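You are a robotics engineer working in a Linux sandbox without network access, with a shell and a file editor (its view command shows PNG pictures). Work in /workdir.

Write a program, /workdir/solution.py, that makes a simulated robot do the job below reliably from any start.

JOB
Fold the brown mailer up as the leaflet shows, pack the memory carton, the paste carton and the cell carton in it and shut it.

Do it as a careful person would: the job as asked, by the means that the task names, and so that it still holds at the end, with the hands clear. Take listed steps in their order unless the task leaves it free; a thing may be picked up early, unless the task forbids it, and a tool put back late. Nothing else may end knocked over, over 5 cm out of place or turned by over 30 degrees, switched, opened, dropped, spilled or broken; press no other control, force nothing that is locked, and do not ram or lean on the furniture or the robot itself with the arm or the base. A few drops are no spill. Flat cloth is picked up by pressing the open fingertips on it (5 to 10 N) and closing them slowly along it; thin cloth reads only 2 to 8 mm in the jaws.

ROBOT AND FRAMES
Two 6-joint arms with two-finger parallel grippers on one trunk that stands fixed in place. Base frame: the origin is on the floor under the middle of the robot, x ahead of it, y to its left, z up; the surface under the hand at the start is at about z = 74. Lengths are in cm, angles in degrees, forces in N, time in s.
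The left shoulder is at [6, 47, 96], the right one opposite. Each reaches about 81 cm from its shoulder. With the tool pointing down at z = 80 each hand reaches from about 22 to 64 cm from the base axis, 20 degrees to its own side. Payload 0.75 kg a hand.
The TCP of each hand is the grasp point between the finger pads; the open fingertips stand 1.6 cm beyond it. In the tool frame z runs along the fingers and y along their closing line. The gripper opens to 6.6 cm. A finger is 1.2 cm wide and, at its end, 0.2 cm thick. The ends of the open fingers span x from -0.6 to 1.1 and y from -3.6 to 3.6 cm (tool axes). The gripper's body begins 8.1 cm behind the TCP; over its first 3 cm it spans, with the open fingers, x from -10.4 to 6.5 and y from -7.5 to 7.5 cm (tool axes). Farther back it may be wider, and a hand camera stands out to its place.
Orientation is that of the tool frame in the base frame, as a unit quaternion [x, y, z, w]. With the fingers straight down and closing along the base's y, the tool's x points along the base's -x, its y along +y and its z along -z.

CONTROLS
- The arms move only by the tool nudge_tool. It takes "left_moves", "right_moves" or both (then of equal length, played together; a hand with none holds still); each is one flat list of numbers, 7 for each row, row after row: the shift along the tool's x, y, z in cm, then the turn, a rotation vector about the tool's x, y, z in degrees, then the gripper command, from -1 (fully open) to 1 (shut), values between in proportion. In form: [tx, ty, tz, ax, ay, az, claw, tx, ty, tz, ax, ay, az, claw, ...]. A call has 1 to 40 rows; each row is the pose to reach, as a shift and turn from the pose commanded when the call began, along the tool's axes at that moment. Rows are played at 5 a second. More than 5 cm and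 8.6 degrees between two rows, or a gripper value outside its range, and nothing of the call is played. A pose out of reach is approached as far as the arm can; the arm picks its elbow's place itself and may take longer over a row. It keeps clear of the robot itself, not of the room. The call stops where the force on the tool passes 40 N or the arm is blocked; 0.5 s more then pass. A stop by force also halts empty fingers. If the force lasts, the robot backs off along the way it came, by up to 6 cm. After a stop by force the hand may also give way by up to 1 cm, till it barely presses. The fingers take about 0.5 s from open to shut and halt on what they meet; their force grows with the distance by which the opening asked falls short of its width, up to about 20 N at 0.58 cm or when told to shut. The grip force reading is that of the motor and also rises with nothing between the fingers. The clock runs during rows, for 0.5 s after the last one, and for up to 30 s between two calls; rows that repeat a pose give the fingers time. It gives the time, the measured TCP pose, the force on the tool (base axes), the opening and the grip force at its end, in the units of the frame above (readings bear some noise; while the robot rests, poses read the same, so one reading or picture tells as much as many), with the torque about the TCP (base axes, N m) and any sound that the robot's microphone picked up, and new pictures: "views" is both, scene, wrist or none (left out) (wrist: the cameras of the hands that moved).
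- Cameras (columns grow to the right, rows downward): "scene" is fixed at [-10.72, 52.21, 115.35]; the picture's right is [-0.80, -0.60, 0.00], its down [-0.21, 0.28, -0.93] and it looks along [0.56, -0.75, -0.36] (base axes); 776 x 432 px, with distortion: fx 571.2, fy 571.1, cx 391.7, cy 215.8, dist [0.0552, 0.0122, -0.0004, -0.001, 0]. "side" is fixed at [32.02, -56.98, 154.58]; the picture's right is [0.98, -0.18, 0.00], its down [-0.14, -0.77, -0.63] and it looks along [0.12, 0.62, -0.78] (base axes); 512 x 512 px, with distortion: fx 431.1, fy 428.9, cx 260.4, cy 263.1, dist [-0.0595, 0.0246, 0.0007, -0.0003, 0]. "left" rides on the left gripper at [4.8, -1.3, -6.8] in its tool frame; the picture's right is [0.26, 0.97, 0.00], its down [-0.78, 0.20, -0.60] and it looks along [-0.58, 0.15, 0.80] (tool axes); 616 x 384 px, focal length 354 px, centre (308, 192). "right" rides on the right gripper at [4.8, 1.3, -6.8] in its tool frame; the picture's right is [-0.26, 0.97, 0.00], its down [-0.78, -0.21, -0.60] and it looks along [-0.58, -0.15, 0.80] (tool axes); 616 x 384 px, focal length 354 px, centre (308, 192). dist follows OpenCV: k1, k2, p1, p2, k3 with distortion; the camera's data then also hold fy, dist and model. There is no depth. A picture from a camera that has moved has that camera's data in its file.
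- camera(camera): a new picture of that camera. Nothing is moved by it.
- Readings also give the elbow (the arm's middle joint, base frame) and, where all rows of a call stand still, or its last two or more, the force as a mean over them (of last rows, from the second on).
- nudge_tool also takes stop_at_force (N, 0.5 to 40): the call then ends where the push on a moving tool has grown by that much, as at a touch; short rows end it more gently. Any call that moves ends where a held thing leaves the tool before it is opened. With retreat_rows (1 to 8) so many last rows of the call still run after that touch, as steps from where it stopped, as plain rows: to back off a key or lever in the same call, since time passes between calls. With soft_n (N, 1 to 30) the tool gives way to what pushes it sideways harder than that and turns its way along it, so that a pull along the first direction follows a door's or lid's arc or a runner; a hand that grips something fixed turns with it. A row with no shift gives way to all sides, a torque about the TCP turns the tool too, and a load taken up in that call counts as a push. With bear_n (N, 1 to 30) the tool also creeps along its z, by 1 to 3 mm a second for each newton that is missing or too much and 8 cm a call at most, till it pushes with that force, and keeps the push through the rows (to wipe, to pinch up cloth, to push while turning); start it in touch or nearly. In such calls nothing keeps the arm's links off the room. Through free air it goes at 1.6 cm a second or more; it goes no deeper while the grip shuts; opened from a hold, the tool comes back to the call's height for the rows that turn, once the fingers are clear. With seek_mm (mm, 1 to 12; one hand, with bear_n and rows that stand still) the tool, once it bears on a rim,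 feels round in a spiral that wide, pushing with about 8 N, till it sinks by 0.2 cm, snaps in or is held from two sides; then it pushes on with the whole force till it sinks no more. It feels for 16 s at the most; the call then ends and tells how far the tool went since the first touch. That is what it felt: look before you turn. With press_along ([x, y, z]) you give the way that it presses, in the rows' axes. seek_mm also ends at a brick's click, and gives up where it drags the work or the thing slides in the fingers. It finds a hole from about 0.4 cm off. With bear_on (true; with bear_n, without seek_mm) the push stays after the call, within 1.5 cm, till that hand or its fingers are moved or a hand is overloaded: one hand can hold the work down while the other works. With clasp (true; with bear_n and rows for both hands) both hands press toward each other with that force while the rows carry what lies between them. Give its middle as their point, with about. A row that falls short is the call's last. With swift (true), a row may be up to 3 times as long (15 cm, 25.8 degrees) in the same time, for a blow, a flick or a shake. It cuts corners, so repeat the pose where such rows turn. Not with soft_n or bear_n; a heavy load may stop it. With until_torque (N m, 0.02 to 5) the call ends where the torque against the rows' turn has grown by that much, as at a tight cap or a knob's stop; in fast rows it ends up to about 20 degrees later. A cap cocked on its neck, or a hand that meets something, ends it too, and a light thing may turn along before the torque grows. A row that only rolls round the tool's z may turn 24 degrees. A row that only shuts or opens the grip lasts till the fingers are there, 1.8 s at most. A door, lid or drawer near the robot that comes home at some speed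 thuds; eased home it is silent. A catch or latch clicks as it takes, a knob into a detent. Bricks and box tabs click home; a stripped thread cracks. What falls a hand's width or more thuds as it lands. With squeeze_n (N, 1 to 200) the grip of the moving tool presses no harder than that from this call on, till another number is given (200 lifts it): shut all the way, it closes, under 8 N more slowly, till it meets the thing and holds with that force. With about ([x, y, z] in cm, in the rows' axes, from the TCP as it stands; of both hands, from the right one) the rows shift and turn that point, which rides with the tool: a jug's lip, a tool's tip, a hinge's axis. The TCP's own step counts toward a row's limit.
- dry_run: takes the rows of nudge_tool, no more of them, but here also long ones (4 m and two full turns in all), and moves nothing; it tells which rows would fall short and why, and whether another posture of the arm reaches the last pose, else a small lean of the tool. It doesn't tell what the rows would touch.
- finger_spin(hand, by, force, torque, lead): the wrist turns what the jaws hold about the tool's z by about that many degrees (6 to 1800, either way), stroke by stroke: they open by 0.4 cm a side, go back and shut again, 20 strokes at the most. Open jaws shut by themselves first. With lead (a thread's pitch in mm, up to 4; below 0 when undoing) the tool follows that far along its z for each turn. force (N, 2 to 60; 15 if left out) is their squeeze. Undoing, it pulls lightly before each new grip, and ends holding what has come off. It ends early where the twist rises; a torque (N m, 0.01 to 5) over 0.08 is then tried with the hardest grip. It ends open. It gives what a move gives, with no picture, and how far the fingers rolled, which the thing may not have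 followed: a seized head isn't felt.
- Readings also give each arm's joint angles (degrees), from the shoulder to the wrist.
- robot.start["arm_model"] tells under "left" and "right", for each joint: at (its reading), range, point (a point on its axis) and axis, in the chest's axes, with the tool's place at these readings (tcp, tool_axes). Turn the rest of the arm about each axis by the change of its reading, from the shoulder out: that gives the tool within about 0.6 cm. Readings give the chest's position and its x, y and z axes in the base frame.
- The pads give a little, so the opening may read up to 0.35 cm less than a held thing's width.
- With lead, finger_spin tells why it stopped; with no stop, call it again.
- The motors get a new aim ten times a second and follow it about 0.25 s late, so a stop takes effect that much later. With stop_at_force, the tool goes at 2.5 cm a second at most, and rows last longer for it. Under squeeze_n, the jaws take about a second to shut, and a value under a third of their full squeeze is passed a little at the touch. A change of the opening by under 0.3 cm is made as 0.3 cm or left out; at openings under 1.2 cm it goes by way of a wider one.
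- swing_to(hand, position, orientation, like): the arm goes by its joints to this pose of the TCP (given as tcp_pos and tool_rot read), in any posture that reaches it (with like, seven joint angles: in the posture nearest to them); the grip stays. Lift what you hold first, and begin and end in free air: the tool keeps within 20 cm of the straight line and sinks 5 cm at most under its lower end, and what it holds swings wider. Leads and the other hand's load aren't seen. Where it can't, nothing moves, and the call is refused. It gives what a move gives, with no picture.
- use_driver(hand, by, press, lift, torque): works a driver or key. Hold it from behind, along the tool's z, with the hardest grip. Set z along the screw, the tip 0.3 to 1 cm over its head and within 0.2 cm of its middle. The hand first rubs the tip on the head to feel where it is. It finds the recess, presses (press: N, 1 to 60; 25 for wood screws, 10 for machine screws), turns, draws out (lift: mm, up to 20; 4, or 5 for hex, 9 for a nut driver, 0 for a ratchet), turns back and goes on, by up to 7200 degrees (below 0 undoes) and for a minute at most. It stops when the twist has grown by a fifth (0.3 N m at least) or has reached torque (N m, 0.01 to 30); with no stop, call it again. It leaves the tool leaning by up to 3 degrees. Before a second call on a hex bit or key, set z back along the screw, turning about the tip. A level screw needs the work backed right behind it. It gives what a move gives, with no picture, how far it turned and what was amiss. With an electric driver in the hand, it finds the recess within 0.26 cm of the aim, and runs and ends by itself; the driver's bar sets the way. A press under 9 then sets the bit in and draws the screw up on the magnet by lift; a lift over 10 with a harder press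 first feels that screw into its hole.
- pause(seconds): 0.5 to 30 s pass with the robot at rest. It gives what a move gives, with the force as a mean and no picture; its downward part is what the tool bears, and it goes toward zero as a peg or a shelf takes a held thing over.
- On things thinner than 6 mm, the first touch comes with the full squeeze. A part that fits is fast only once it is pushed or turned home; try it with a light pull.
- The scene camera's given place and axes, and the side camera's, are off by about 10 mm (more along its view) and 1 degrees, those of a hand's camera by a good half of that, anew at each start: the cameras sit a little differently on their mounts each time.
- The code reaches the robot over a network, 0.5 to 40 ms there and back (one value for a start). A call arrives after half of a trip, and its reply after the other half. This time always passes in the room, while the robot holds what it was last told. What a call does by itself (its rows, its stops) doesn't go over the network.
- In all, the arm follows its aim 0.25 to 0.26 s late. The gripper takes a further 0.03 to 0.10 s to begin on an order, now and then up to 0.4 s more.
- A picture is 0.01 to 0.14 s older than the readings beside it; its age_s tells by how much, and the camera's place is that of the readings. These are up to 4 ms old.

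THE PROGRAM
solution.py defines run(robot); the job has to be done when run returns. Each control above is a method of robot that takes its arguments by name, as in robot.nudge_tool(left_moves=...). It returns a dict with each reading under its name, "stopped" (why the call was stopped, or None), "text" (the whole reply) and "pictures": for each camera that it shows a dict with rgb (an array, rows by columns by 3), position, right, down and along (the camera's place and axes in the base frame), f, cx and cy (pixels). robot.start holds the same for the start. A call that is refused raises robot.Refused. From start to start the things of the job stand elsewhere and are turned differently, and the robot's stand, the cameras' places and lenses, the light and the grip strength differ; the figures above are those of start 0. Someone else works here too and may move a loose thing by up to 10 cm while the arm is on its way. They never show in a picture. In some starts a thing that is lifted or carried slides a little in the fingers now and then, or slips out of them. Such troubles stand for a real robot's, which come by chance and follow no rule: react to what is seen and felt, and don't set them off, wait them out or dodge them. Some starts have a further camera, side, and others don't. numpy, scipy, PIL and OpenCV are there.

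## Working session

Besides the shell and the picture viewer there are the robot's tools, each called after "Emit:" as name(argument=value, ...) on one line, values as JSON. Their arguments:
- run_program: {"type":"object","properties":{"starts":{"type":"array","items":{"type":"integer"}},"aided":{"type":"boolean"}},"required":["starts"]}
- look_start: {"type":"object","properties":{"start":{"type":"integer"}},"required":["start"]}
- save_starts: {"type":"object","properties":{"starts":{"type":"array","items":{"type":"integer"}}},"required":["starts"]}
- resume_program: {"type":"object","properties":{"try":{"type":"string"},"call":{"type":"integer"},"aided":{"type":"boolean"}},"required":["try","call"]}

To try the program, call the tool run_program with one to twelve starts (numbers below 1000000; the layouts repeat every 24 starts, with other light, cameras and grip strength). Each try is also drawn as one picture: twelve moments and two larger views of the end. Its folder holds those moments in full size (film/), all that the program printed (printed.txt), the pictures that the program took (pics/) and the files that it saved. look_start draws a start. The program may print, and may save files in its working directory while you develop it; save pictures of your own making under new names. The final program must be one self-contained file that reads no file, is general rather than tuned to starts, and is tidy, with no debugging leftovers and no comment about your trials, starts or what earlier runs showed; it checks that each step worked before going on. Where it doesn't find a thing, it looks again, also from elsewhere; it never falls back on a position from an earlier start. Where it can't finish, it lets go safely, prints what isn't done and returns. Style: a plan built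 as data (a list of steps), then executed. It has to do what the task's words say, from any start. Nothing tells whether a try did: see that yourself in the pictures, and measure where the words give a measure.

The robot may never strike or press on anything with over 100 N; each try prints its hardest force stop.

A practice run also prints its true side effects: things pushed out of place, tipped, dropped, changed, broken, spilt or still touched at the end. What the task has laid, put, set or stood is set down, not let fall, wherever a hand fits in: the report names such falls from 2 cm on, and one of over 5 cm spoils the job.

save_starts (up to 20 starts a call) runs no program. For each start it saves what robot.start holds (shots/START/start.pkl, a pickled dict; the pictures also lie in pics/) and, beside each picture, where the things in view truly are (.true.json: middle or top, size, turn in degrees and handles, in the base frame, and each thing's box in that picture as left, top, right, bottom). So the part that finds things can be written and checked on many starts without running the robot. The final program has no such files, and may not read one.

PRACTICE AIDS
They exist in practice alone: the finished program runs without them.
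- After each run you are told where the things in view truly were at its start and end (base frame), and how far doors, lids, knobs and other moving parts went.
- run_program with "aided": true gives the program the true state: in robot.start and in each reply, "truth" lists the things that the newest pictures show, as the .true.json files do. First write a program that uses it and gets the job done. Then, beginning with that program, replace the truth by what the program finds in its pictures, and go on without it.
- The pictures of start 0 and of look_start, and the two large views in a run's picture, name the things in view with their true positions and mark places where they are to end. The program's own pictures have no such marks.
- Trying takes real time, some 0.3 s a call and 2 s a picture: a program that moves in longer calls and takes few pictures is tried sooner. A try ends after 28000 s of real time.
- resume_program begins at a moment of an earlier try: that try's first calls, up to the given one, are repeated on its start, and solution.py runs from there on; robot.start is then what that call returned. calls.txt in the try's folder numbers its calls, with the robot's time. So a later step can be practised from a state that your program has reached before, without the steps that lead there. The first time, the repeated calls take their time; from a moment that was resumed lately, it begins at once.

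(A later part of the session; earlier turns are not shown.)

Emit:
run_program(starts=[227,237,240,245,250,255,251,261], aided=true)

```text
start 227: the program ran to its end; ended at 1162 s after 598 calls; force stops 0; side effects: none; picture: runs/078_start227/film.png
truly, at the start (base frame, cm): brown mailer middle [45.0, -25.1, 74.1], turned -153.0 degrees; memory carton middle [25.7, -5.9, 74.8], turned 119.0 degrees; brown mailer inside top [45.2, -25.5, 74.3], turned -153.0 degrees; paste carton middle [36.5, 3.0, 74.9], turned -98.0 degrees; cell carton middle [48.9, -0.4, 74.8], turned 79.0 degrees; brown mailer right back ear middle [39.1, -37.2, 74.1], turned to 0.0 degrees (shut 90.0, open 0.0); brown mailer right lid wing middle [43.4, -44.3, 74.1], turned to 0.0 degrees (shut 90.0, open 0.0); brown mailer back wall middle [48.7, -32.5, 74.1], turned to -0.0 degrees (shut 90.0, open 0.0); brown mailer right outer wall middle [34.3, -30.5, 74.1], turned to -0.0 degrees (shut 90.0, open 0.0); brown mailer lid middle [52.4, -39.8, 74.1], turned to -0.0 degrees (shut 90.0, open 0.0); brown mailer right wall top middle [31.2, -32.1, 74.1], turned to -0.0 degrees (shut 90.0, open 0.0); brown mailer right inner wall middle [28.1, -33.6, 74.1], turned to -0.0 degrees (shut 90.0, open 0.0); brown mailer tuck flap middle [55.9, -46.7, 74.1], turned to -0.0 degrees (shut 90.0, open 0.0); brown mailer right front ear middle [31.7, -22.6, 74.1], turned to -0.0 degrees (shut 90.0, open 0.0); brown mailer left back ear middle [58.3, -27.6, 74.1], turned to 0.0 degrees (shut 90.0, open 0.0); brown mailer left lid wing middle [61.3, -35.3, 74.1], turned to 0.0 degrees (shut 90.0, open 0.0)
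truly, at the end (base frame, cm): brown mailer left wall top middle [42.4, -1.2, 80.5], turned to 81.1 degrees (shut 90.0, open 0.0); brown mailer left outer wall middle [42.3, -0.9, 77.3], turned to 89.6 degrees (shut 90.0, open 0.0); brown mailer right wall top middle [47.0, -17.7, 80.6], turned to 72.9 degrees (shut 90.0, open 0.0); brown mailer left inner wall middle [42.5, -1.6, 77.5], turned to 98.2 degrees (shut 90.0, open 0.0); brown mailer left lid wing middle [43.0, -2.0, 77.9], turned to 91.7 degrees (shut 90.0, open 0.0); brown mailer right front ear middle [44.1, -18.4, 77.2], turned to 89.5 degrees (shut 90.0, open 0.0); brown mailer right outer wall middle [47.0, -18.0, 77.3], turned to 89.8 degrees (shut 90.0, open 0.0); brown mailer right inner wall middle [46.9, -17.3, 77.6], turned to 106.2 degrees (shut 90.0, open 0.0); brown mailer right lid wing middle [47.1, -16.8, 77.9], turned to 90.5 degrees (shut 90.0, open 0.0); brown mailer lid middle [44.9, -9.4, 80.2], turned to 93.6 degrees (shut 90.0, open 0.0); brown mailer front wall middle [39.7, -10.8, 77.3], turned to 89.1 degrees (shut 90.0, open 0.0); brown mailer tuck flap middle [40.1, -10.7, 77.2], turned to 85.8 degrees (shut 90.0, open 0.0); brown mailer back wall middle [49.7, -8.1, 77.3], turned to 89.0 degrees (shut 90.0, open 0.0)
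truly, parts that move: brown mailer right back ear turns from 90 (shut) to 0 (open) degrees: 0 at the start, -24.3 to 149.3 on the way, 89.5 at the end; brown mailer right lid wing turns from 90 (shut) to 0 (open) degrees: 0 at the start, 0 to 153.4 on the way, 90.5 at the end; brown mailer back wall turns from 90 (shut) to 0 (open) degrees: -0 at the start, -0 to 92.7 on the way, 89 at the end; brown mailer right outer wall turns from 90 (shut) to 0 (open) degrees: -0 at the start, -0 to 90.4 on the way, 89.8 at the end; brown mailer lid turns from 90 (shut) to 0 (open) degrees: -0 at the start, -15.4 to 93.7 on the way, 93.6 at the end; brown mailer right wall top turns from 90 (shut) to 0 (open) degrees: -0 at the start, -0 to 86.4 on the way, 72.9 at the end; brown mailer right inner wall turns from 90 (shut) to 0 (open) degrees: -0 at the start, -0 to 117.7 on the way, 106.2 at the end; brown mailer tuck flap turns from 90 (shut) to 0 (open) degrees: -0 at the start, -0.6 to 120.9 on the way, 85.8 at the end
END

start 237: the program ran to its end; ended at 1091 s after 583 calls; force stops 0; side effects: none; picture: runs/078_start237/film.png
truly, at the start (base frame, cm): brown mailer middle [37.4, -30.7, 74.1], turned -78.0 degrees; memory carton middle [28.0, -1.7, 74.8], turned 27.0 degrees; brown mailer inside top [37.8, -30.6, 74.3], turned -78.0 degrees; paste carton middle [51.2, -3.7, 74.9], turned 102.0 degrees; cell carton middle [59.6, -4.8, 74.8], turned -177.0 degrees; brown mailer right back ear middle [47.6, -39.5, 74.1], turned to 0.0 degrees (shut 90.0, open 0.0); brown mailer right outer wall middle [39.9, -42.4, 74.1], turned to -0.0 degrees (shut 90.0, open 0.0); brown mailer right wall top middle [40.7, -45.8, 74.1], turned to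 -0.0 degrees (shut 90.0, open 0.0); brown mailer back wall middle [45.5, -28.9, 74.1], turned to -0.0 degrees (shut 90.0, open 0.0); brown mailer right inner wall middle [41.4, -49.1, 74.1], turned to -0.0 degrees (shut 90.0, open 0.0); brown mailer right lid wing middle [55.6, -37.0, 74.1], turned to 0.0 degrees (shut 90.0, open 0.0); brown mailer right front ear middle [31.7, -42.9, 74.1], turned to -0.0 degrees (shut 90.0, open 0.0); brown mailer lid middle [53.4, -27.2, 74.1], turned to -0.0 degrees (shut 90.0, open 0.0); brown mailer front wall middle [29.3, -32.5, 74.1], turned to 0.0 degrees (shut 90.0, open 0.0); brown mailer left back ear middle [43.1, -18.4, 74.1], turned to 0.0 degrees (shut 90.0, open 0.0); brown mailer left outer wall middle [34.8, -19.0, 74.1], turned to -0.0 degrees (shut 90.0, open 0.0)
truly, at the end (base frame, cm): brown mailer right wall top middle [41.0, -18.9, 80.5], turned to 81.6 degrees (shut 90.0, open 0.0); brown mailer left wall top middle [41.6, -1.9, 80.5], turned to 83.8 degrees (shut 90.0, open 0.0); brown mailer right outer wall middle [41.0, -19.3, 77.3], turned to 89.6 degrees (shut 90.0, open 0.0); brown mailer right inner wall middle [41.1, -18.6, 77.5], turned to 97.7 degrees (shut 90.0, open 0.0); brown mailer right lid wing middle [41.2, -18.0, 77.9], turned to 93.8 degrees (shut 90.0, open 0.0); brown mailer left outer wall middle [41.6, -1.6, 77.3], turned to 89.6 degrees (shut 90.0, open 0.0); brown mailer left inner wall middle [41.5, -2.3, 77.5], turned to 95.5 degrees (shut 90.0, open 0.0); brown mailer left lid wing middle [41.7, -2.9, 77.9], turned to 94.0 degrees (shut 90.0, open 0.0); brown mailer lid middle [41.3, -10.4, 80.2], turned to 91.5 degrees (shut 90.0, open 0.0); brown mailer front wall middle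 [36.1, -10.3, 77.3], turned to 89.3 degrees (shut 90.0, open 0.0); brown mailer tuck flap middle [36.4, -10.3, 77.2], turned to 88.1 degrees (shut 90.0, open 0.0); brown mailer back wall middle [46.4, -10.6, 77.3], turned to 91.1 degrees (shut 90.0, open 0.0); leaflet middle [75.5, -22.1, 87.3], turned -91.0 degrees
truly, parts that move: brown mailer right back ear turns from 90 (shut) to 0 (open) degrees: 0 at the start, -18.6 to 150.1 on the way, 89.4 at the end; brown mailer right outer wall turns from 90 (shut) to 0 (open) degrees: -0 at the start, -0 to 90.4 on the way, 89.6 at the end; brown mailer right wall top turns from 90 (shut) to 0 (open) degrees: -0 at the start, -0 to 94.9 on the way, 81.6 at the end; brown mailer back wall turns from 90 (shut) to 0 (open) degrees: -0 at the start, -0 to 92.7 on the way, 91.1 at the end; brown mailer right inner wall turns from 90 (shut) to 0 (open) degrees: -0 at the start, -0 to 119 on the way, 97.7 at the end; brown mailer right lid wing turns from 90 (shut) to 0 (open) degrees: 0 at the start, -0.6 to 158.4 on the way, 93.8 at the end; brown mailer right front ear turns from 90 (shut) to 0 (open) degrees: -0 at the start, -13.5 to 159 on the way, 89.5 at the end; brown mailer lid turns from 90 (shut) to 0 (open) degrees: -0 at the start, -5.3 to 91.5 on the way, 91.5 at the end
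END

start 240: the program ran to its end; ended at 1143 s after 611 calls; force stops 0; side effects: none; picture: runs/078_start240/film.png
truly, at the start (base frame, cm): brown mailer middle [33.9, -15.0, 74.1], turned -105.0 degrees; memory carton middle [50.4, 12.8, 74.8], turned 21.0 degrees; brown mailer inside top [34.2, -15.1, 74.3], turned -105.0 degrees; paste carton middle [37.6, 14.4, 74.9], turned -171.0 degrees; cell carton middle [57.0, -0.1, 74.8], turned 2.0 degrees; brown mailer front wall middle [25.9, -12.8, 74.1], turned to 0.0 degrees (shut 90.0, open 0.0); brown mailer left front ear middle [28.8, -2.5, 74.1], turned to -0.0 degrees (shut 90.0, open 0.0); brown mailer left inner wall middle [38.8, 3.2, 74.1], turned to -0.0 degrees (shut 90.0, open 0.0); brown mailer left wall top middle [37.9, -0.1, 74.1], turned to -0.0 degrees (shut 90.0, open 0.0); brown mailer right front ear middle [23.2, -23.2, 74.1], turned to -0.0 degrees (shut 90.0, open 0.0); brown mailer left outer wall middle [37.0, -3.4, 74.1], turned to -0.0 degrees (shut 90.0, open 0.0); brown mailer right outer wall middle [30.7, -26.6, 74.1], turned to -0.0 degrees (shut 90.0, open 0.0); brown mailer back wall middle [41.9, -17.2, 74.1], turned to -0.0 degrees (shut 90.0, open 0.0); brown mailer left back ear middle [44.6, -6.8, 74.1], turned to 0.0 degrees (shut 90.0, open 0.0); brown mailer right wall top middle [29.8, -29.9, 74.1], turned to -0.0 degrees (shut 90.0, open 0.0); brown mailer right back ear middle [38.9, -27.5, 74.1], turned to 0.0 degrees (shut 90.0, open 0.0)
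truly, at the end (base frame, cm): brown mailer right wall top middle [40.6, -18.9, 80.5], turned to 81.5 degrees (shut 90.0, open 0.0); brown mailer left wall top middle [41.4, -1.8, 80.5], turned to 83.6 degrees (shut 90.0, open 0.0); brown mailer right outer wall middle [40.6, -19.2, 77.3], turned to 89.6 degrees (shut 90.0, open 0.0); brown mailer right inner wall middle [40.7, -18.5, 77.5], turned to 97.8 degrees (shut 90.0, open 0.0); brown mailer right lid wing middle [40.8, -17.8, 77.9], turned to 94.9 degrees (shut 90.0, open 0.0); brown mailer left outer wall middle [41.4, -1.5, 77.3], turned to 89.6 degrees (shut 90.0, open 0.0); brown mailer left inner wall middle [41.4, -2.2, 77.5], turned to 95.7 degrees (shut 90.0, open 0.0); brown mailer left lid wing middle [41.5, -2.8, 77.9], turned to 94.5 degrees (shut 90.0, open 0.0); brown mailer lid middle [41.1, -10.3, 80.2], turned to 91.5 degrees (shut 90.0, open 0.0); brown mailer front wall middle [35.8, -10.1, 77.3], turned to 89.2 degrees (shut 90.0, open 0.0); brown mailer tuck flap middle [36.1, -10.1, 77.2], turned to 88.1 degrees (shut 90.0, open 0.0); brown mailer back wall middle [46.1, -10.6, 77.3], turned to 91.1 degrees (shut 90.0, open 0.0); washing basket middle [40.0, -64.0, 75.7], turned -90.0 degrees; screen cloth middle [44.0, -66.5, 76.4], its own corners [[37.0, -57.5, 74.5], [35.1, -64.0, 74.5], [51.7, -70.8, 77.8], [50.3, -61.3, 76.7]], 29% lying open
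truly, parts that move: brown mailer front wall turns from 90 (shut) to 0 (open) degrees: 0 at the start, 0 to 139.6 on the way, 89.2 at the end; brown mailer left front ear turns from 90 (shut) to 0 (open) degrees: -0 at the start, -6.7 to 163.8 on the way, 89.5 at the end; brown mailer left inner wall turns from 90 (shut) to 0 (open) degrees: -0 at the start, -0.1 to 112.4 on the way, 95.7 at the end; brown mailer left wall top turns from 90 (shut) to 0 (open) degrees: -0 at the start, -0 to 98.3 on the way, 83.6 at the end; brown mailer right front ear turns from 90 (shut) to 0 (open) degrees: -0 at the start, -7 to 159.9 on the way, 89.4 at the end; brown mailer left outer wall turns from 90 (shut) to 0 (open) degrees: -0 at the start, -0.2 to 90.4 on the way, 89.6 at the end; brown mailer right outer wall turns from 90 (shut) to 0 (open) degrees: -0 at the start, -0 to 90.4 on the way, 89.6 at the end; brown mailer back wall turns from 90 (shut) to 0 (open) degrees: -0 at the start, -0 to 92.7 on the way, 91.1 at the end
END

start 245: the program ran to its end; ended at 1243 s after 674 calls; force stops 2, the hardest at 40 N; side effects: none; picture: runs/078_start245/film.png
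truly, at the start (base frame, cm): brown mailer middle [40.8, -9.3, 74.1], turned -173.0 degrees; memory carton middle [60.7, 5.8, 74.8], turned -107.0 degrees; brown mailer inside top [40.8, -9.7, 74.3], turned -173.0 degrees; paste carton middle [38.6, 7.6, 74.9], turned -23.0 degrees; cell carton middle [47.5, 10.9, 74.8], turned -94.0 degrees; brown mailer right back ear middle [31.1, -18.7, 74.1], turned to 0.0 degrees (shut 90.0, open 0.0); brown mailer right outer wall middle [28.9, -10.8, 74.1], turned to -0.0 degrees (shut 90.0, open 0.0); brown mailer right wall top middle [25.4, -11.2, 74.1], turned to -0.0 degrees (shut 90.0, open 0.0); brown mailer back wall middle [41.8, -17.5, 74.1], turned to -0.0 degrees (shut 90.0, open 0.0); brown mailer right inner wall middle [22.0, -11.6, 74.1], turned to -0.0 degrees (shut 90.0, open 0.0); brown mailer right lid wing middle [32.8, -26.8, 74.1], turned to 0.0 degrees (shut 90.0, open 0.0); brown mailer right front ear middle [29.1, -2.5, 74.1], turned to -0.0 degrees (shut 90.0, open 0.0); brown mailer lid middle [42.8, -25.6, 74.1], turned to -0.0 degrees (shut 90.0, open 0.0); brown mailer front wall middle [39.8, -1.1, 74.1], turned to 0.0 degrees (shut 90.0, open 0.0); brown mailer left back ear middle [52.4, -16.1, 74.1], turned to 0.0 degrees (shut 90.0, open 0.0); brown mailer tuck flap middle [43.7, -33.3, 74.1], turned to -0.0 degrees (shut 90.0, open 0.0)
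truly, at the end (base frame, cm): brown mailer right wall top middle [41.6, -19.3, 80.5], turned to 81.1 degrees (shut 90.0, open 0.0); brown mailer left wall top middle [41.6, -2.3, 80.5], turned to 81.5 degrees (shut 90.0, open 0.0); brown mailer right outer wall middle [41.6, -19.7, 77.3], turned to 89.6 degrees (shut 90.0, open 0.0); brown mailer right inner wall middle [41.6, -18.9, 77.5], turned to 98.2 degrees (shut 90.0, open 0.0); brown mailer right lid wing middle [41.7, -18.3, 77.9], turned to 94.7 degrees (shut 90.0, open 0.0); brown mailer left outer wall middle [41.6, -2.0, 77.3], turned to 89.6 degrees (shut 90.0, open 0.0); brown mailer left inner wall middle [41.6, -2.7, 77.5], turned to 97.7 degrees (shut 90.0, open 0.0); brown mailer left lid wing middle [41.8, -3.3, 77.9], turned to 93.8 degrees (shut 90.0, open 0.0); brown mailer lid middle [41.6, -10.8, 80.2], turned to 91.5 degrees (shut 90.0, open 0.0); brown mailer front wall middle [36.4, -10.8, 77.3], turned to 89.2 degrees (shut 90.0, open 0.0); brown mailer tuck flap middle [36.7, -10.8, 77.2], turned to 88.1 degrees (shut 90.0, open 0.0); brown mailer back wall middle [46.7, -10.8, 77.3], turned to 91.1 degrees (shut 90.0, open 0.0); washing basket middle [40.0, -64.0, 75.7], turned -90.0 degrees; screen cloth middle [44.0, -66.5, 76.4], its own corners [[36.9, -57.5, 74.5], [35.0, -64.0, 74.5], [51.7, -70.8, 77.8], [50.2, -61.3, 76.7]], 29% lying open
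truly, parts that move: brown mailer right back ear turns from 90 (shut) to 0 (open) degrees: 0 at the start, -21.6 to 149.2 on the way, 89.4 at the end; brown mailer right outer wall turns from 90 (shut) to 0 (open) degrees: -0 at the start, -0 to 90.4 on the way, 89.6 at the end; brown mailer right wall top turns from 90 (shut) to 0 (open) degrees: -0 at the start, -0 to 97.4 on the way, 81.1 at the end; brown mailer back wall turns from 90 (shut) to 0 (open) degrees: -0 at the start, -0 to 92.7 on the way, 91.1 at the end; brown mailer right inner wall turns from 90 (shut) to 0 (open) degrees: -0 at the start, -0 to 117.6 on the way, 98.2 at the end; brown mailer right lid wing turns from 90 (shut) to 0 (open) degrees: 0 at the start, -0.1 to 160 on the way, 94.7 at the end; brown mailer right front ear turns from 90 (shut) to 0 (open) degrees: -0 at the start, -14.5 to 159.5 on the way, 89.5 at the end; brown mailer lid turns from 90 (shut) to 0 (open) degrees: -0 at the start, -5.4 to 91.5 on the way, 91.5 at the end
END

start 250: the program ran to its end; ended at 1283 s after 687 calls; force stops 0; side effects: none; picture: runs/078_start250/film.png
truly, at the start (base frame, cm): brown mailer middle [46.0, -24.5, 74.1], turned -164.0 degrees; memory carton middle [61.0, 12.3, 74.8], turned -118.0 degrees; brown mailer inside top [46.1, -24.9, 74.3], turned -164.0 degrees; paste carton middle [46.4, 11.6, 74.9], turned -71.0 degrees; cell carton middle [47.5, 1.3, 74.8], turned 152.0 degrees; brown mailer right outer wall middle [34.4, -27.9, 74.1], turned to -0.0 degrees (shut 90.0, open 0.0); brown mailer right wall top middle [31.1, -28.9, 74.1], turned to -0.0 degrees (shut 90.0, open 0.0); brown mailer right back ear middle [38.0, -35.4, 74.1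], turned to 0.0 degrees (shut 90.0, open 0.0); brown mailer right front ear middle [33.3, -19.7, 74.1], turned to -0.0 degrees (shut 90.0, open 0.0); brown mailer right inner wall middle [27.8, -29.8, 74.1], turned to -0.0 degrees (shut 90.0, open 0.0); brown mailer back wall middle [48.3, -32.5, 74.1], turned to -0.0 degrees (shut 90.0, open 0.0); brown mailer front wall middle [43.6, -16.6, 74.1], turned to 0.0 degrees (shut 90.0, open 0.0); brown mailer right lid wing middle [41.0, -43.1, 74.1], turned to 0.0 degrees (shut 90.0, open 0.0); brown mailer lid middle [50.6, -40.3, 74.1], turned to -0.0 degrees (shut 90.0, open 0.0); brown mailer left front ear middle [54.0, -13.6, 74.1], turned to -0.0 degrees (shut 90.0, open 0.0); brown mailer left outer wall middle [57.5, -21.1, 74.1], turned to -0.0 degrees (shut 90.0, open 0.0)
truly, at the end (base frame, cm): brown mailer right wall top middle [40.3, -18.9, 80.5], turned to 81.5 degrees (shut 90.0, open 0.0); brown mailer left wall top middle [40.3, -1.8, 80.5], turned to 81.3 degrees (shut 90.0, open 0.0); brown mailer right outer wall middle [40.3, -19.2, 77.3], turned to 89.6 degrees (shut 90.0, open 0.0); brown mailer right inner wall middle [40.3, -18.5, 77.5], turned to 97.8 degrees (shut 90.0, open 0.0); brown mailer right lid wing middle [40.5, -17.9, 77.9], turned to 92.3 degrees (shut 90.0, open 0.0); brown mailer left outer wall middle [40.3, -1.5, 77.3], turned to 89.6 degrees (shut 90.0, open 0.0); brown mailer left inner wall middle [40.3, -2.2, 77.5], turned to 98.0 degrees (shut 90.0, open 0.0); brown mailer left lid wing middle [40.5, -2.8, 77.9], turned to 94.7 degrees (shut 90.0, open 0.0); brown mailer lid middle [40.4, -10.3, 80.2], turned to 91.5 degrees (shut 90.0, open 0.0); brown mailer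 front wall middle [35.1, -10.3, 77.3], turned to 89.2 degrees (shut 90.0, open 0.0); brown mailer tuck flap middle [35.4, -10.3, 77.2], turned to 88.1 degrees (shut 90.0, open 0.0); brown mailer back wall middle [45.4, -10.3, 77.3], turned to 91.2 degrees (shut 90.0, open 0.0); washing basket middle [45.0, -64.0, 75.7], turned -90.0 degrees; screen cloth middle [49.0, -66.5, 76.4], its own corners [[41.9, -57.5, 74.5], [40.0, -64.0, 74.5], [56.7, -70.8, 77.8], [55.2, -61.3, 76.7]], 29% lying open
truly, parts that move: brown mailer right outer wall turns from 90 (shut) to 0 (open) degrees: -0 at the start, -0 to 90.4 on the way, 89.6 at the end; brown mailer right wall top turns from 90 (shut) to 0 (open) degrees: -0 at the start, -0 to 97.3 on the way, 81.5 at the end; brown mailer right back ear turns from 90 (shut) to 0 (open) degrees: 0 at the start, -20.8 to 148.5 on the way, 89.5 at the end; brown mailer right front ear turns from 90 (shut) to 0 (open) degrees: -0 at the start, -6.7 to 155.9 on the way, 89.4 at the end; brown mailer right inner wall turns from 90 (shut) to 0 (open) degrees: -0 at the start, -0 to 113.7 on the way, 97.8 at the end; brown mailer back wall turns from 90 (shut) to 0 (open) degrees: -0 at the start, -0 to 92.7 on the way, 91.2 at the end; brown mailer front wall turns from 90 (shut) to 0 (open) degrees: 0 at the start, 0 to 139.3 on the way, 89.2 at the end; brown mailer right lid wing turns from 90 (shut) to 0 (open) degrees: 0 at the start, 0 to 156.1 on the way, 92.3 at the end
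END

start 255: the program ran to its end; ended at 1110 s after 579 calls; force stops 0; side effects: none; picture: runs/078_start255/film.png
truly, at the start (base frame, cm): brown mailer middle [41.4, -34.8, 74.1], turned -9.0 degrees; memory carton middle [55.9, -1.8, 74.8], turned -12.0 degrees; brown mailer inside top [41.5, -34.4, 74.3], turned -9.0 degrees; paste carton middle [37.5, 3.6, 74.9], turned -156.0 degrees; cell carton middle [25.9, -9.2, 74.8], turned -34.0 degrees; brown mailer left lid wing middle [34.0, -17.1, 74.1], turned to 0.0 degrees (shut 90.0, open 0.0); brown mailer tuck flap middle [45.1, -10.9, 74.1], turned to -0.0 degrees (shut 90.0, open 0.0); brown mailer lid middle [43.9, -18.6, 74.1], turned to -0.0 degrees (shut 90.0, open 0.0); brown mailer left back ear middle [32.0, -25.1, 74.1], turned to 0.0 degrees (shut 90.0, open 0.0); brown mailer left front ear middle [29.6, -41.3, 74.1], turned to -0.0 degrees (shut 90.0, open 0.0); brown mailer left outer wall middle [29.6, -33.0, 74.1], turned to -0.0 degrees (shut 90.0, open 0.0); brown mailer front wall middle [40.2, -43.0, 74.1], turned to 0.0 degrees (shut 90.0, open 0.0); brown mailer left wall top middle [26.1, -32.5, 74.1], turned to -0.0 degrees (shut 90.0, open 0.0); brown mailer left inner wall middle [22.8, -32.0, 74.1], turned to -0.0 degrees (shut 90.0, open 0.0); brown mailer back wall middle [42.7, -26.6, 74.1], turned to -0.0 degrees (shut 90.0, open 0.0); brown mailer right lid wing middle [53.8, -20.1, 74.1], turned to 0.0 degrees (shut 90.0, open 0.0)
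truly, at the end (base frame, cm): brown mailer left wall top middle [41.5, -0.9, 80.5], turned to 81.5 degrees (shut 90.0, open 0.0); brown mailer right wall top middle [41.5, -18.0, 80.5], turned to 83.6 degrees (shut 90.0, open 0.0); brown mailer left outer wall middle [41.5, -0.6, 77.3], turned to 89.6 degrees (shut 90.0, open 0.0); brown mailer right outer wall middle [41.5, -18.3, 77.3], turned to 89.6 degrees (shut 90.0, open 0.0); brown mailer left inner wall middle [41.5, -1.3, 77.5], turned to 97.8 degrees (shut 90.0, open 0.0); brown mailer right inner wall middle [41.5, -17.6, 77.5], turned to 95.7 degrees (shut 90.0, open 0.0); brown mailer left lid wing middle [41.6, -2.0, 77.9], turned to 95.1 degrees (shut 90.0, open 0.0); brown mailer right lid wing middle [41.7, -17.0, 77.9], turned to 93.7 degrees (shut 90.0, open 0.0); brown mailer lid middle [41.5, -9.5, 80.2], turned to 91.5 degrees (shut 90.0, open 0.0); brown mailer front wall middle [36.3, -9.5, 77.3], turned to 89.3 degrees (shut 90.0, open 0.0); brown mailer tuck flap middle [36.6, -9.5, 77.2], turned to 88.1 degrees (shut 90.0, open 0.0); brown mailer back wall middle [46.6, -9.4, 77.3], turned to 91.1 degrees (shut 90.0, open 0.0); leaflet middle [80.2, -27.7, 87.3], turned -95.0 degrees
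truly, parts that move: brown mailer left lid wing turns from 90 (shut) to 0 (open) degrees: 0 at the start, 0 to 160.5 on the way, 95.1 at the end; brown mailer tuck flap turns from 90 (shut) to 0 (open) degrees: -0 at the start, -1 to 123.6 on the way, 88.1 at the end; brown mailer lid turns from 90 (shut) to 0 (open) degrees: -0 at the start, -5.4 to 91.5 on the way, 91.5 at the end; brown mailer left back ear turns from 90 (shut) to 0 (open) degrees: 0 at the start, -21.3 to 152.1 on the way, 89.5 at the end; brown mailer left front ear turns from 90 (shut) to 0 (open) degrees: -0 at the start, -12.2 to 166.3 on the way, 89.5 at the end; brown mailer left outer wall turns from 90 (shut) to 0 (open) degrees: -0 at the start, -0.2 to 90.4 on the way, 89.6 at the end; brown mailer front wall turns from 90 (shut) to 0 (open) degrees: 0 at the start, 0 to 142.3 on the way, 89.3 at the end; brown mailer left wall top turns from 90 (shut) to 0 (open) degrees: -0 at the start, -0 to 98.3 on the way, 81.5 at the end
END

start 251: the program ran to its end; ended at 1135 s after 593 calls; force stops 0; side effects: none; picture: runs/078_start251/film.png
truly, at the start (base frame, cm): brown mailer middle [45.0, -25.1, 74.1], turned -153.0 degrees; memory carton middle [25.7, -5.9, 74.8], turned 119.0 degrees; brown mailer inside top [45.2, -25.5, 74.3], turned -153.0 degrees; paste carton middle [36.5, 3.0, 74.9], turned -98.0 degrees; cell carton middle [48.9, -0.4, 74.8], turned 79.0 degrees; brown mailer right back ear middle [39.1, -37.2, 74.1], turned to 0.0 degrees (shut 90.0, open 0.0); brown mailer right lid wing middle [43.4, -44.3, 74.1], turned to 0.0 degrees (shut 90.0, open 0.0); brown mailer back wall middle [48.7, -32.5, 74.1], turned to -0.0 degrees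 (shut 90.0, open 0.0); brown mailer lid middle [52.4, -39.8, 74.1], turned to -0.0 degrees (shut 90.0, open 0.0); brown mailer right outer wall middle [34.3, -30.5, 74.1], turned to -0.0 degrees (shut 90.0, open 0.0); brown mailer right wall top middle [31.2, -32.1, 74.1], turned to -0.0 degrees (shut 90.0, open 0.0); brown mailer right inner wall middle [28.1, -33.6, 74.1], turned to -0.0 degrees (shut 90.0, open 0.0); brown mailer front wall middle [41.3, -17.7, 74.1], turned to 0.0 degrees (shut 90.0, open 0.0); brown mailer left front ear middle [50.9, -13.0, 74.1], turned to -0.0 degrees (shut 90.0, open 0.0); brown mailer tuck flap middle [55.9, -46.7, 74.1], turned to -0.0 degrees (shut 90.0, open 0.0); brown mailer right front ear middle [31.7, -22.6, 74.1], turned to -0.0 degrees (shut 90.0, open 0.0)
truly, at the end (base frame, cm): brown mailer right wall top middle [41.6, -19.0, 80.5], turned to 82.0 degrees (shut 90.0, open 0.0); brown mailer left wall top middle [42.3, -1.9, 80.5], turned to 82.1 degrees (shut 90.0, open 0.0); brown mailer right outer wall middle [41.6, -19.3, 77.3], turned to 89.6 degrees (shut 90.0, open 0.0); brown mailer right inner wall middle [41.6, -18.6, 77.5], turned to 97.2 degrees (shut 90.0, open 0.0); brown mailer right lid wing middle [41.8, -17.9, 77.9], turned to 95.4 degrees (shut 90.0, open 0.0); brown mailer left outer wall middle [42.3, -1.6, 77.3], turned to 89.6 degrees (shut 90.0, open 0.0); brown mailer left inner wall middle [42.2, -2.3, 77.5], turned to 97.2 degrees (shut 90.0, open 0.0); brown mailer left lid wing middle [42.4, -2.9, 77.9], turned to 94.2 degrees (shut 90.0, open 0.0); brown mailer lid middle [42.0, -10.4, 80.2], turned to 91.5 degrees (shut 90.0, open 0.0); brown mailer front wall middle [36.7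, -10.3, 77.3], turned to 89.2 degrees (shut 90.0, open 0.0); brown mailer tuck flap middle [37.0, -10.3, 77.2], turned to 88.1 degrees (shut 90.0, open 0.0); brown mailer back wall middle [47.0, -10.6, 77.3], turned to 91.1 degrees (shut 90.0, open 0.0)
truly, parts that move: brown mailer right back ear turns from 90 (shut) to 0 (open) degrees: 0 at the start, -22.3 to 151.7 on the way, 89.4 at the end; brown mailer right lid wing turns from 90 (shut) to 0 (open) degrees: 0 at the start, 0 to 162.7 on the way, 95.4 at the end; brown mailer back wall turns from 90 (shut) to 0 (open) degrees: -0 at the start, -0.1 to 92.7 on the way, 91.1 at the end; brown mailer lid turns from 90 (shut) to 0 (open) degrees: -0 at the start, -5.4 to 91.5 on the way, 91.5 at the end; brown mailer right outer wall turns from 90 (shut) to 0 (open) degrees: -0 at the start, -0 to 90.4 on the way, 89.6 at the end; brown mailer right wall top turns from 90 (shut) to 0 (open) degrees: -0 at the start, -0 to 98.2 on the way, 82 at the end; brown mailer right inner wall turns from 90 (shut) to 0 (open) degrees: -0 at the start, -0 to 113.8 on the way, 97.2 at the end; brown mailer front wall turns from 90 (shut) to 0 (open) degrees: 0 at the start, 0 to 142.2 on the way, 89.2 at the end
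END

start 261: the program ran to its end; ended at 1160 s after 618 calls; force stops 0; side effects: none; picture: runs/078_start261/film.png
truly, at the start (base frame, cm): brown mailer middle [37.4, -30.7, 74.1], turned -78.0 degrees; memory carton middle [28.0, -1.7, 74.8], turned 27.0 degrees; brown mailer inside top [37.8, -30.6, 74.3], turned -78.0 degrees; paste carton middle [51.2, -3.7, 74.9], turned 102.0 degrees; cell carton middle [59.6, -4.8, 74.8], turned -177.0 degrees; brown mailer right outer wall middle [39.9, -42.4, 74.1], turned to -0.0 degrees (shut 90.0, open 0.0); brown mailer right back ear middle [47.6, -39.5, 74.1], turned to 0.0 degrees (shut 90.0, open 0.0); brown mailer right wall top middle [40.7, -45.8, 74.1], turned to -0.0 degrees (shut 90.0, open 0.0); brown mailer right inner wall middle [41.4, -49.1, 74.1], turned to -0.0 degrees (shut 90.0, open 0.0); brown mailer back wall middle [45.5, -28.9, 74.1], turned to -0.0 degrees (shut 90.0, open 0.0); brown mailer right front ear middle [31.7, -42.9, 74.1], turned to -0.0 degrees (shut 90.0, open 0.0); brown mailer right lid wing middle [55.6, -37.0, 74.1], turned to 0.0 degrees (shut 90.0, open 0.0); brown mailer front wall middle [29.3, -32.5, 74.1], turned to 0.0 degrees (shut 90.0, open 0.0); brown mailer lid middle [53.4, -27.2, 74.1], turned to -0.0 degrees (shut 90.0, open 0.0); brown mailer left back ear middle [43.1, -18.4, 74.1], turned to 0.0 degrees (shut 90.0, open 0.0); brown mailer left outer wall middle [34.8, -19.0, 74.1], turned to -0.0 degrees (shut 90.0, open 0.0)
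truly, at the end (base frame, cm): brown mailer right wall top middle [40.6, -19.3, 80.5], turned to 82.4 degrees (shut 90.0, open 0.0); brown mailer left wall top middle [40.9, -2.3, 80.5], turned to 84.2 degrees (shut 90.0, open 0.0); brown mailer right outer wall middle [40.6, -19.7, 77.3], turned to 89.6 degrees (shut 90.0, open 0.0); brown mailer right inner wall middle [40.7, -18.9, 77.5], turned to 96.9 degrees (shut 90.0, open 0.0); brown mailer right lid wing middle [40.8, -18.3, 77.9], turned to 95.1 degrees (shut 90.0, open 0.0); brown mailer left outer wall middle [40.9, -2.0, 77.3], turned to 89.6 degrees (shut 90.0, open 0.0); brown mailer left inner wall middle [40.9, -2.7, 77.5], turned to 95.1 degrees (shut 90.0, open 0.0); brown mailer left lid wing middle [41.0, -3.3, 77.9], turned to 94.1 degrees (shut 90.0, open 0.0); brown mailer lid middle [40.8, -10.8, 80.2], turned to 91.5 degrees (shut 90.0, open 0.0); brown mailer front wall middle [35.6, -10.7, 77.3], turned to 89.3 degrees (shut 90.0, open 0.0); brown mailer tuck flap middle [35.9, -10.7, 77.2], turned to 88.1 degrees (shut 90.0, open 0.0); brown mailer back wall middle [45.8, -10.9, 77.3], turned to 91.2 degrees (shut 90.0, open 0.0); leaflet middle [75.5, -22.1, 87.3], turned -91.0 degrees
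truly, parts that move: brown mailer right outer wall turns from 90 (shut) to 0 (open) degrees: -0 at the start, -0 to 90.4 on the way, 89.6 at the end; brown mailer right back ear turns from 90 (shut) to 0 (open) degrees: 0 at the start, -19.2 to 150.2 on the way, 89.4 at the end; brown mailer right wall top turns from 90 (shut) to 0 (open) degrees: -0 at the start, -0 to 96.1 on the way, 82.4 at the end; brown mailer right inner wall turns from 90 (shut) to 0 (open) degrees: -0 at the start, -0 to 116 on the way, 96.9 at the end; brown mailer back wall turns from 90 (shut) to 0 (open) degrees: -0 at the start, -0 to 92.7 on the way, 91.2 at the end; brown mailer right front ear turns from 90 (shut) to 0 (open) degrees: -0 at the start, -12.6 to 160.5 on the way, 89.5 at the end; brown mailer right lid wing turns from 90 (shut) to 0 (open) degrees: 0 at the start, -0.4 to 160.6 on the way, 95.1 at the end; brown mailer front wall turns from 90 (shut) to 0 (open) degrees: 0 at the start, 0 to 141.6 on the way, 89.3 at the end
END
```

```bash
cd /workdir && grep -E "make_way|->|FAILED|stop|force" runs/078_*/log.txt | cut -c9-260; echo; awk '/pack the cartons/{f=1} f' runs/078_start227/log.txt | grep -v "^  #[0-9]* \(cell\|paste\|memory\)" | cut -c1-170 | tail -48
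```

```text
_start240/log.txt:  #43 FAILED the memory carton has been moved
_start240/log.txt:  make_way {'memory': [55.8, 10.9, 22.3, 0.0, 0.0, 0.0], 'paste': [63.6, -27.4, 68.1, 0.0, 0.0, 0.0], 'cell': [54.7, -34.4, -78.8, 0.0, 0.0, 0.0]} [ 41.7  -9.7 358.    0.    0.    0. ] set()
_start240/log.txt:  -> [ 41. -18.   0.]
_start240/log.txt:  #594 stopped in row 4 (right hand): the held thing left the tool; the commanded pose is now the measured one
_start245/log.txt:  #95 stopped in row 1 (right hand): the force on the tool passed its limit at 40 N (the readings are from after the
_start245/log.txt:  #95 FAILED stopped in row 1 (right hand): the force on the tool passed its limit at 40 N (the readings are from after the stop); the commanded pose is now the measured one
_start245/log.txt:  #127 stopped in row 3 (right hand): the force on the tool passed its limit at 40 N (the readings are from after the
_start245/log.txt:  #127 FAILED stopped in row 3 (right hand): the force on the tool passed its limit at 40 N (the readings are from after the stop); the commanded pose is now the measured one
_start245/log.txt:  make_way {'memory': [56.0, 15.1, 92.4, 0.0, 0.0, 0.0], 'paste': [27.5, 9.1, 276.6, 0.0, 0.0, 0.0], 'cell': [63.6, -31.8, 45.1, 0.0, 0.0, 0.0]} [ 40.9 -10.5 361.7   0.    0.    0. ] set()
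_start245/log.txt:  -> [ 41. -24.   0.]
_start245/log.txt:  #658 stopped in row 6 (right hand): the held thing left the tool; the commanded pose is now the measured one
_start250/log.txt:  make_way {'memory': [56.1, 15.1, 83.3, 0.0, 0.0, 0.0], 'paste': [68.1, -29.1, 47.5, 0.0, 0.0, 0.0], 'cell': [65.2, 16.8, 171.4, 0.0, 0.0, 0.0]} [ 40.6 -10.9 363.    0.    0.    0. ] set()
_start250/log.txt:  -> [ 36. -10.   0.]
_start251/log.txt:  make_way {'memory': [28.9, -43.5, 179.7, 0.0, 0.0, 0.0], 'paste': [26.1, 1.5, 62.2, 0.0, 0.0, 0.0], 'cell': [62.0, 6.4, 138.5, 0.0, 0.0, 0.0]} [ 40.7 -10.  360.4   0.    0.    0. ] set()
_start251/log.txt:  -> [ 41. -24.   0.]
_start255/log.txt:  make_way {'memory': [61.9, -48.3, 207.8, 0.0, 0.0, 0.0], 'paste': [31.7, -49.4, 163.8, 0.0, 0.0, 0.0], 'cell': [40.9, -52.6, 224.2, 0.0, 0.0, 0.0]} [42.1 -9.9  0.6  0.   0.   0. ] set()
_start255/log.txt:  -> [41. -5.  0.]
_start261/log.txt:  make_way {'memory': [29.1, -51.1, -53.0, 0.0, 0.0, 0.0], 'paste': [57.5, 4.8, 300.7, 0.0, 0.0, 0.0], 'cell': [58.9, -43.5, 23.3, 0.0, 0.0, 0.0]} [40.8 -9.6 -2.2  0.   0.   0. ] set()
_start261/log.txt:  -> [ 41. -18.   0.]

#393 pack the cartons
  #406 t774 cpu0.5 M[41.5,-9.0,-3.0] e[-0.3,0.2,-0.1] LWT=82(+8) LIW=97(-7) RWT=76(+14) RIW=103(-13) 
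  #416 t786 cpu0.9 M[41.5,-8.9,-3.0] e[-0.3,0.1,0.1] LWT=82(+8) LIW=97(-7) RWT=76(+14) RIW=103(-13) 
#421 pack the cartons
  #434 t820 cpu0.9 M[41.5,-8.9,-3.0] e[-0.3,0.0,0.1] LWT=82(+8) LIW=97(-7) RWT=76(+14) RIW=103(-13) 
  #444 t832 cpu0.9 M[41.7,-8.9,-2.0] e[-0.4,0.1,0.2] LWT=82(+8) LIW=97(-7) RWT=76(+14) RIW=103(-13) 
#449 pack the cartons
  #462 t870 cpu0.8 M[41.7,-8.9,-2.0] e[-0.3,0.1,0.4] LWT=82(+8) LIW=97(-7) RWT=76(+14) RIW=103(-13) 
  #472 t882 cpu0.9 M[41.7,-8.9,-2.0] e[-0.4,0.2,0.3] LWT=82(+8) LIW=97(-7) RWT=76(+14) RIW=103(-13) 
#476 hold the mailer
  #479 t895 cpu0.6 M[41.7,-8.9,-2.0] e[-0.3,0.2,-0.0] LWT=82(+8) LIW=97(-7) RWT=76(+14) 
  #486 t900 cpu1.2 M[41.8,-8.9,-2.0] e[-0.3,0.1,-0.0] tilt1 LWT=82(+8) LIW=97(-7) RWT=76(+14) RIW=103(-13) 
#486 bend the right wing in
  #496 t922 cpu6.3 M[41.9,-8.7,-2.0] e[-0.4,0.1,0.4] LWT=82(+8) LIW=98(-8) Rw=?(91) RWT=75(+15) RIW=104(-14) 
#496 hold the mailer
  #501 t936 cpu0.6 M[41.9,-8.8,-2.0] e[-0.3,0.3,0.0] LWT=82(+8) LIW=98(-8) Rw=91 RWT=75(+15) 
  #508 t942 cpu1.2 M[41.8,-8.9,-2.0] e[-0.3,-0.0,0.2] LWT=82(+8) LIW=98(-8) RWT=75(+15) RIW=104(-14) 
#508 bend the left wing in
  #518 t965 cpu6.1 M[41.8,-9.0,-2.0] e[-0.4,-0.0,0.4] Lw=92 LWT=81(+9) LIW=98(-8) RWT=74(+16) RIW=105(-15) 
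#518 hold the mailer
  #523 t981 cpu0.7 M[41.8,-8.9,-2.0] e[-0.3,-0.1,-0.1] LWT=81(+9) LIW=98(-8) RWT=74(+16) 
  #529 t985 cpu1.3 M[41.8,-8.9,-2.0] e[-0.3,-0.0,0.0] LWT=81(+9) LIW=98(-8) RWT=74(+16) RIW=105(-15) 
#529 bend the tuck
  #543 t1020 cpu8.7 M[41.8,-9.0,-2.0] e[-0.3,0.1,0.1] L=2 T=57(-4) LWT=81(+9) LIW=98(-8) 
#543 shut the lid
  #560 t1064 cpu18.8 M[45.0,-9.1,15.0] e[-0.4,0.1,0.5] L=54 T=44 LWT=81(+9) LIW=98(-8) RWT=74(+16) RIW=106(-16) 
#560 hold the mailer
  #563 t1088 cpu0.7 M[45.0,-9.1,15.0] e[-0.4,0.0,0.3] FW=91 BW=91 LWT=81(+9) LIW=98(-8) RWT=74(+16) RIW=106(-16) 
  #569 t1092 cpu1.6 M[45.0,-9.1,15.0] e[-0.3,0.0,0.5] LWT=81(+9) LIW=98(-8) RWT=74(+16) RIW=106(-16) 
#569 lift the lid back
  #581 t1121 cpu3.7 M[45.0,-9.2,16.0] e[-0.3,0.1,-0.1] BW=88 L=-1 T=44 LWT=81(+9) LIW=98(-8) RWT=74(+16) 
#581 shut the lid
  #598 t1162 cpu19.7 M[44.7,-9.5,15.0] e[-0.3,0.1,0.8] L=94 T=86(+6) LWT=81(+9) LIW=98(-8) RWT=73(+17) RIW=106(-16) 
#598 END
```

```bash
cd /workdir && grep -n -A4 -E "roll the|lock the" runs/078_start227/log.txt | cut -c1-190; python3 dev/d.py 078_start227 544 556 r | cut -c1-200; python3 dev/d.py 078_start227 544 556 l | cut -c1-200;  echo; grep -h -A3 "shut the lid" runs/078_start251/log.txt | head -2 | cut -c1-150
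```

```text
67:#324 roll the right side wall over
68-  #341 t668 cpu7.1 M[41.4,-9.0,-3.0] e[-0.3,0.1,-0.0] RFE=89(+4) ROW=90 RWT=78(+6) RIW=101(-7) 
69:#341 lock the right side wall
70-  #351 t689 cpu1.5 M[41.4,-9.0,-3.0] e[-0.3,0.1,-0.2] RWT=77(+7) RIW=102(-8) 
71-#351 hold the mailer
72-  #356 t699 cpu0.7 M[41.6,-9.1,-2.0] e[-0.3,0.3,-0.4] RWT=77(+13) RIW=102(-12) 
73-  #363 t704 cpu1.4 M[41.4,-9.1,-3.0] e[-0.3,0.1,0.4] RWT=77(+13) RIW=102(-12) 
--
76:#374 roll the left side wall over
77-  #385 heard: click 
78-  #391 t747 cpu0.9 M[41.4,-9.1,-2.0] e[-0.4,0.0,0.4] L=-2 LFE=89 LOW=90 LWT=82(+8) LIW=97(-7) RWT=76(+14) RIW=103(-13) 
79-#391 let go of the mailer
80-#393 pack the cartons
#544 M41.8,-9.0,-2 RBE=90 Rw=91 BW=89 ROW=90 L=2 RWT=74 RIW=105 T=57 RFE=90 LBE=90 Lw=92 FW=90 LOW=90 LFE=90 LWT=81 LIW=98 |r11 w3.9 [1.0,0.1,23.3] [4.9,0.1,23.3] F[-12,-12,-4] 
#545 M41.8,-9.0,-2 L=7 T=89 |r12 w4.1 [0.3,0.2,16.0] [4.4,0.2,16.2] F[6,5,31] 
#546 M41.8,-9.0,-2 L=10 T=85 |r4 w3.7 [0.1,0.2,15.9] [3.8,0.2,16.2] F[3,3,30] 
#547 M44.7,-9.2,15 L=76 T=65 |r10 w3.7 [-6.6,1.9,6.3] [-3.8,0.9,8.5] F[0,-2,4] 
#548 M44.7,-9.2,15 BW=91 L=81 T=56 |r8 w6.6 [-10.6,3.4,7.9] [-4.3,1.5,7.8] F[11,6,-1] 
#549 M44.7,-9.2,15 |l10 w5.8 [-2.4,14.0,17.4] [3.2,12.3,17.4] F[7,-11,-3] |r0 w6.6 [-10.7,3.4,8.0] [-4.4,1.4,7.8] F[9,6,-2] 
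#550 M44.7,-9.2,15 |l20 w6.6 [0.6,23.1,16.8] [-4.6,19.8,19.3] F[6,-10,-1] |r0 w6.6 [-10.8,3.4,8.0] [-4.5,1.4,7.9] F[8,5,-2] 
#551 M44.6,-9.3,15 L=87 T=31 FW=91 |r9 w6.6 [-10.8,3.5,6.0] [-4.5,1.5,6.7] F[1,2,21] 
#552 M44.6,-9.3,15 T=28 |r0 w6.6 [-10.8,3.5,5.9] [-4.5,1.5,6.7] F[-1,2,20] 
#553 M45.0,-9.1,15 L=54 T=44 |r7 w6.6 [-10.6,3.3,14.8] [-4.4,1.4,15.7] F[0,1,-6] 
#554 M45.0,-9.1,15 |r14 w6.6 [-10.1,-15.4,15.7] [-3.6,-15.8,16.5] F[11,0,-2] 
#556 M45.0,-9.1,15 |r13 w6.6 [-14.6,-16.4,19.3] [-11.7,-21.8,16.9] F[9,0,-2] 
#544 M41.8,-9.0,-2 RBE=90 Rw=91 BW=89 ROW=90 L=2 RWT=74 RIW=105 T=57 RFE=90 LBE=90 Lw=92 FW=90 LOW=90 LFE=90 LWT=81 LIW=98 |l0 w5.8 [-3.9,8.8,6.2] [1.9,8.5,6.5] F[-1,2,17] |r11 w3.9 [1.0,0.1,23.3] [4.
#545 M41.8,-9.0,-2 L=7 T=89 |l0 w5.8 [-3.9,8.9,6.2] [1.9,8.5,6.5] F[1,1,16] |r12 w4.1 [0.3,0.2,16.0] [4.4,0.2,16.2] F[6,5,31] 
#546 M41.8,-9.0,-2 L=10 T=85 |l0 w5.8 [-3.9,8.9,6.2] [1.9,8.5,6.5] F[-1,3,18] |r4 w3.7 [0.1,0.2,15.9] [3.8,0.2,16.2] F[3,3,30] 
#547 M44.7,-9.2,15 L=76 T=65 |l0 w5.8 [-3.6,10.7,6.1] [1.8,8.7,6.4] F[1,3,17] |r10 w3.7 [-6.6,1.9,6.3] [-3.8,0.9,8.5] F[0,-2,4] 
#548 M44.7,-9.2,15 BW=91 L=81 T=56 |l0 w5.8 [-3.7,10.7,6.1] [1.8,8.7,6.4] F[2,3,18] |r8 w6.6 [-10.6,3.4,7.9] [-4.3,1.5,7.8] F[11,6,-1] 
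#549 M44.7,-9.2,15 |l10 w5.8 [-2.4,14.0,17.4] [3.2,12.3,17.4] F[7,-11,-3] 
#550 M44.7,-9.2,15 |l20 w6.6 [0.6,23.1,16.8] [-4.6,19.8,19.3] F[6,-10,-1] 
#551 M44.6,-9.3,15 L=87 T=31 FW=91 |l0 w6.6 [0.7,23.2,16.8] [-4.5,19.9,19.3] F[7,-9,-1] |r9 w6.6 [-10.8,3.5,6.0] [-4.5,1.5,6.7] F[1,2,21] 
#552 M44.6,-9.3,15 T=28 |l0 w6.6 [0.7,23.2,16.9] [-4.5,20.0,19.3] F[5,-7,-2] 
#553 M45.0,-9.1,15 L=54 T=44 |l0 w6.6 [0.2,23.1,16.9] [-5.0,19.9,19.3] F[4,-6,-2] |r7 w6.6 [-10.6,3.3,14.8] [-4.4,1.4,15.7] F[0,1,-6] 
#554 M45.0,-9.1,15 |l0 w6.6 [0.2,23.1,16.9] [-5.0,19.9,19.4] F[2,-2,-1] |r14 w6.6 [-10.1,-15.4,15.7] [-3.6,-15.8,16.5] F[11,0,-2] 
#556 M45.0,-9.1,15 |l0 w6.6 [0.2,23.1,16.9] [-5.0,19.9,19.4] F[2,-2,-2] |r13 w6.6 [-14.6,-16.4,19.3] [-11.7,-21.8,16.9] F[9,0,-2] 

#576 shut the lid
  #593 t1135 cpu16.7 M[41.9,-10.4,-2.0] e[-0.9,-0.3,0.2] L=92 T=88(-4) LWT=82(+8) LIW=97(-7) RWT=82(+8) RIW=97(-7) 
```

```bash
cd /workdir && cat dev/spy.py dev/d.py; sed -n '/#8[0-9] /,/#14[0-9] /p' runs/078_start245/log.txt | cut -c1-150 | head -30
```

```text
# ---- dev: pictures (for the truth) after every call of some strokes
import inspect as _ins
SPY=globals().get('SPY',('shut_lid',))
_send=Body.send
def send(b,plan,options):
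    try: _send(b,plan,options)
    finally:
        fs=[f.function for f in _ins.stack(0)]
        if any(s in fs for s in SPY) and not any(s in fs for s in('view_profile','approach','withdraw')):
            for c in b.robot.start['pictures']:
                if c!='right': b.robot.camera(camera=c)
Body.send=send
# d.py run from to [side]: per-call details in the mailer's frame
exec(open('/workdir/dev/v.py').read())
_a=open('/workdir/dev/aid.py').read();exec(_a[_a.index('def short'):_a.index('Worker.__eq__')])
def load(run):
    R=Replay(run);S=pickle.load(open(f'/workdir/runs/{run}/states.pkl','rb'));return R,S
def bench_at(R,S,s,n):
    st=dict(R.get(0),pictures=S['pictures'])
    for h in SIDES:
        a=s['arms'][h];st.update({h+'_tcp_pos':a['read'][0],h+'_tool_rot':Rotation.from_matrix(a['read'][1]).as_quat(),h+'_grip_width':a['width'],h+'_wrist_force':a['force']})
    B=Bench(Rb(st));restore(B,pickle.loads(pickle.dumps(s)));return B
def views_at(R,B,n,k):
    i=[e[0] for e in R.log].index(n);V=[]
    for j in range(i-k+1,i+1):
        for c,p in R.get(j)['pictures'].items(): V.append(View(c,p,B.body,B.mounts[c]))
    return V
def details(run,a,b,sides=None):
    R,S=load(run);tr=[t for t in S['tracks'] if 'creases' in t and 'brown mailer' in t['F']];t=min(tr,key=lambda t:abs(t['n']-a));B=bench_at(R,S,t['state'],a)
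    g=np.median([u['place'][:2]-u['F']['brown mailer']['centre'][:2] for u in sorted(tr,key=lambda t:abs(t['n']-a))[:5]],0);said={}
    for n,name,k,e,T in R.log:
        if not a<=n<=b or name=='camera': continue
        m=T['brown mailer'];p=tplace(m,1);o=vec(*p[:2]+g,74);M=rot_z(p[2]);s=f"#{n} M{p[0]:.1f},{p[1]:.1f},{p[2]:.0f}"+(f",t{m['tilt']}" if m['tilt'] else '')
        for c,v in T.items():
            if 'now' in v and abs(said.get(c,0)-v['now'])>1.5: said[c]=v['now'];s+=f" {short(tname(c))}={v['now']:.0f}"
        for h in SIDES:
            if h+'_moves' in k or sides and h[0] in sides:
                A=B.body[h];A.take(e);s+=f" |{h[0]}{len(k.get(h+'_moves',[]))//7} w{A.width:.1f} "+' '.join(str((M.T@(A.now(f).tip-o)).round(1).tolist()).replace(' ','') for f in((1,-1) if A.width>.5 else(0,)))+f" F{(M.T@A.force).round().astype(int).tolist()}".replace(', ',',')
        print(s,*[l for l in e['text'].split('\n') if 'hear' in l],str(e['stopped'] or '')[:60])
if __name__=='__main__' and len(sys.argv)>3 and sys.argv[0].endswith('d.py'): details(sys.argv[1],int(sys.argv[2]),int(sys.argv[3]),*sys.argv[4:])
  #87 paste 0.95 [27.5,9.1,276.6,0.0,0.0,0.0] e[-0.6,-0.1,0.0,-0.4] tilt0
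#89 move the cartons out of the way
  #92 cell 0.96 [45.0,10.3,85.3,0.0,0.0,0.0] e[-0.9,0.2,0.0,0.3] tilt0
  #95 stopped in row 1 (right hand): the force on the tool passed its limit at 40 N (the readings are from after the
  #95 FAILED stopped in row 1 (right hand): the force on the tool passed its limit at 40 N (the readings are from after the stop); the commanded pose 
  #104 t181 cpu0.9 M[40.8,-9.3,-83.0] e[-0.8,0.1,-0.4] 
#104 move the cartons out of the way
  #107 cell 0.96 [45.1,10.3,84.9,0.0,0.0,0.0] e[-0.9,0.2,0.0,-0.1] tilt0
  #118 cell 0.97 [63.6,-31.8,45.1,0.0,0.0,0.0] e[-0.7,0.2,0.0,0.1] tilt0
#120 bring the mailer to its place
  #124 t220 cpu0.6 M[40.8,-9.3,-83.0] e[-0.8,0.1,-0.4] 
  #127 stopped in row 3 (right hand): the force on the tool passed its limit at 40 N (the readings are from after the
  #127 FAILED stopped in row 3 (right hand): the force on the tool passed its limit at 40 N (the readings are from after the stop); the commanded pose
  #137 t233 cpu0.8 M[40.7,-9.3,-79.0] e[-0.8,0.1,-0.0] 
#137 bring the mailer to its place
  #141 t236 cpu0.6 M[40.7,-9.3,-79.0] e[-0.7,0.1,-0.1] 
```

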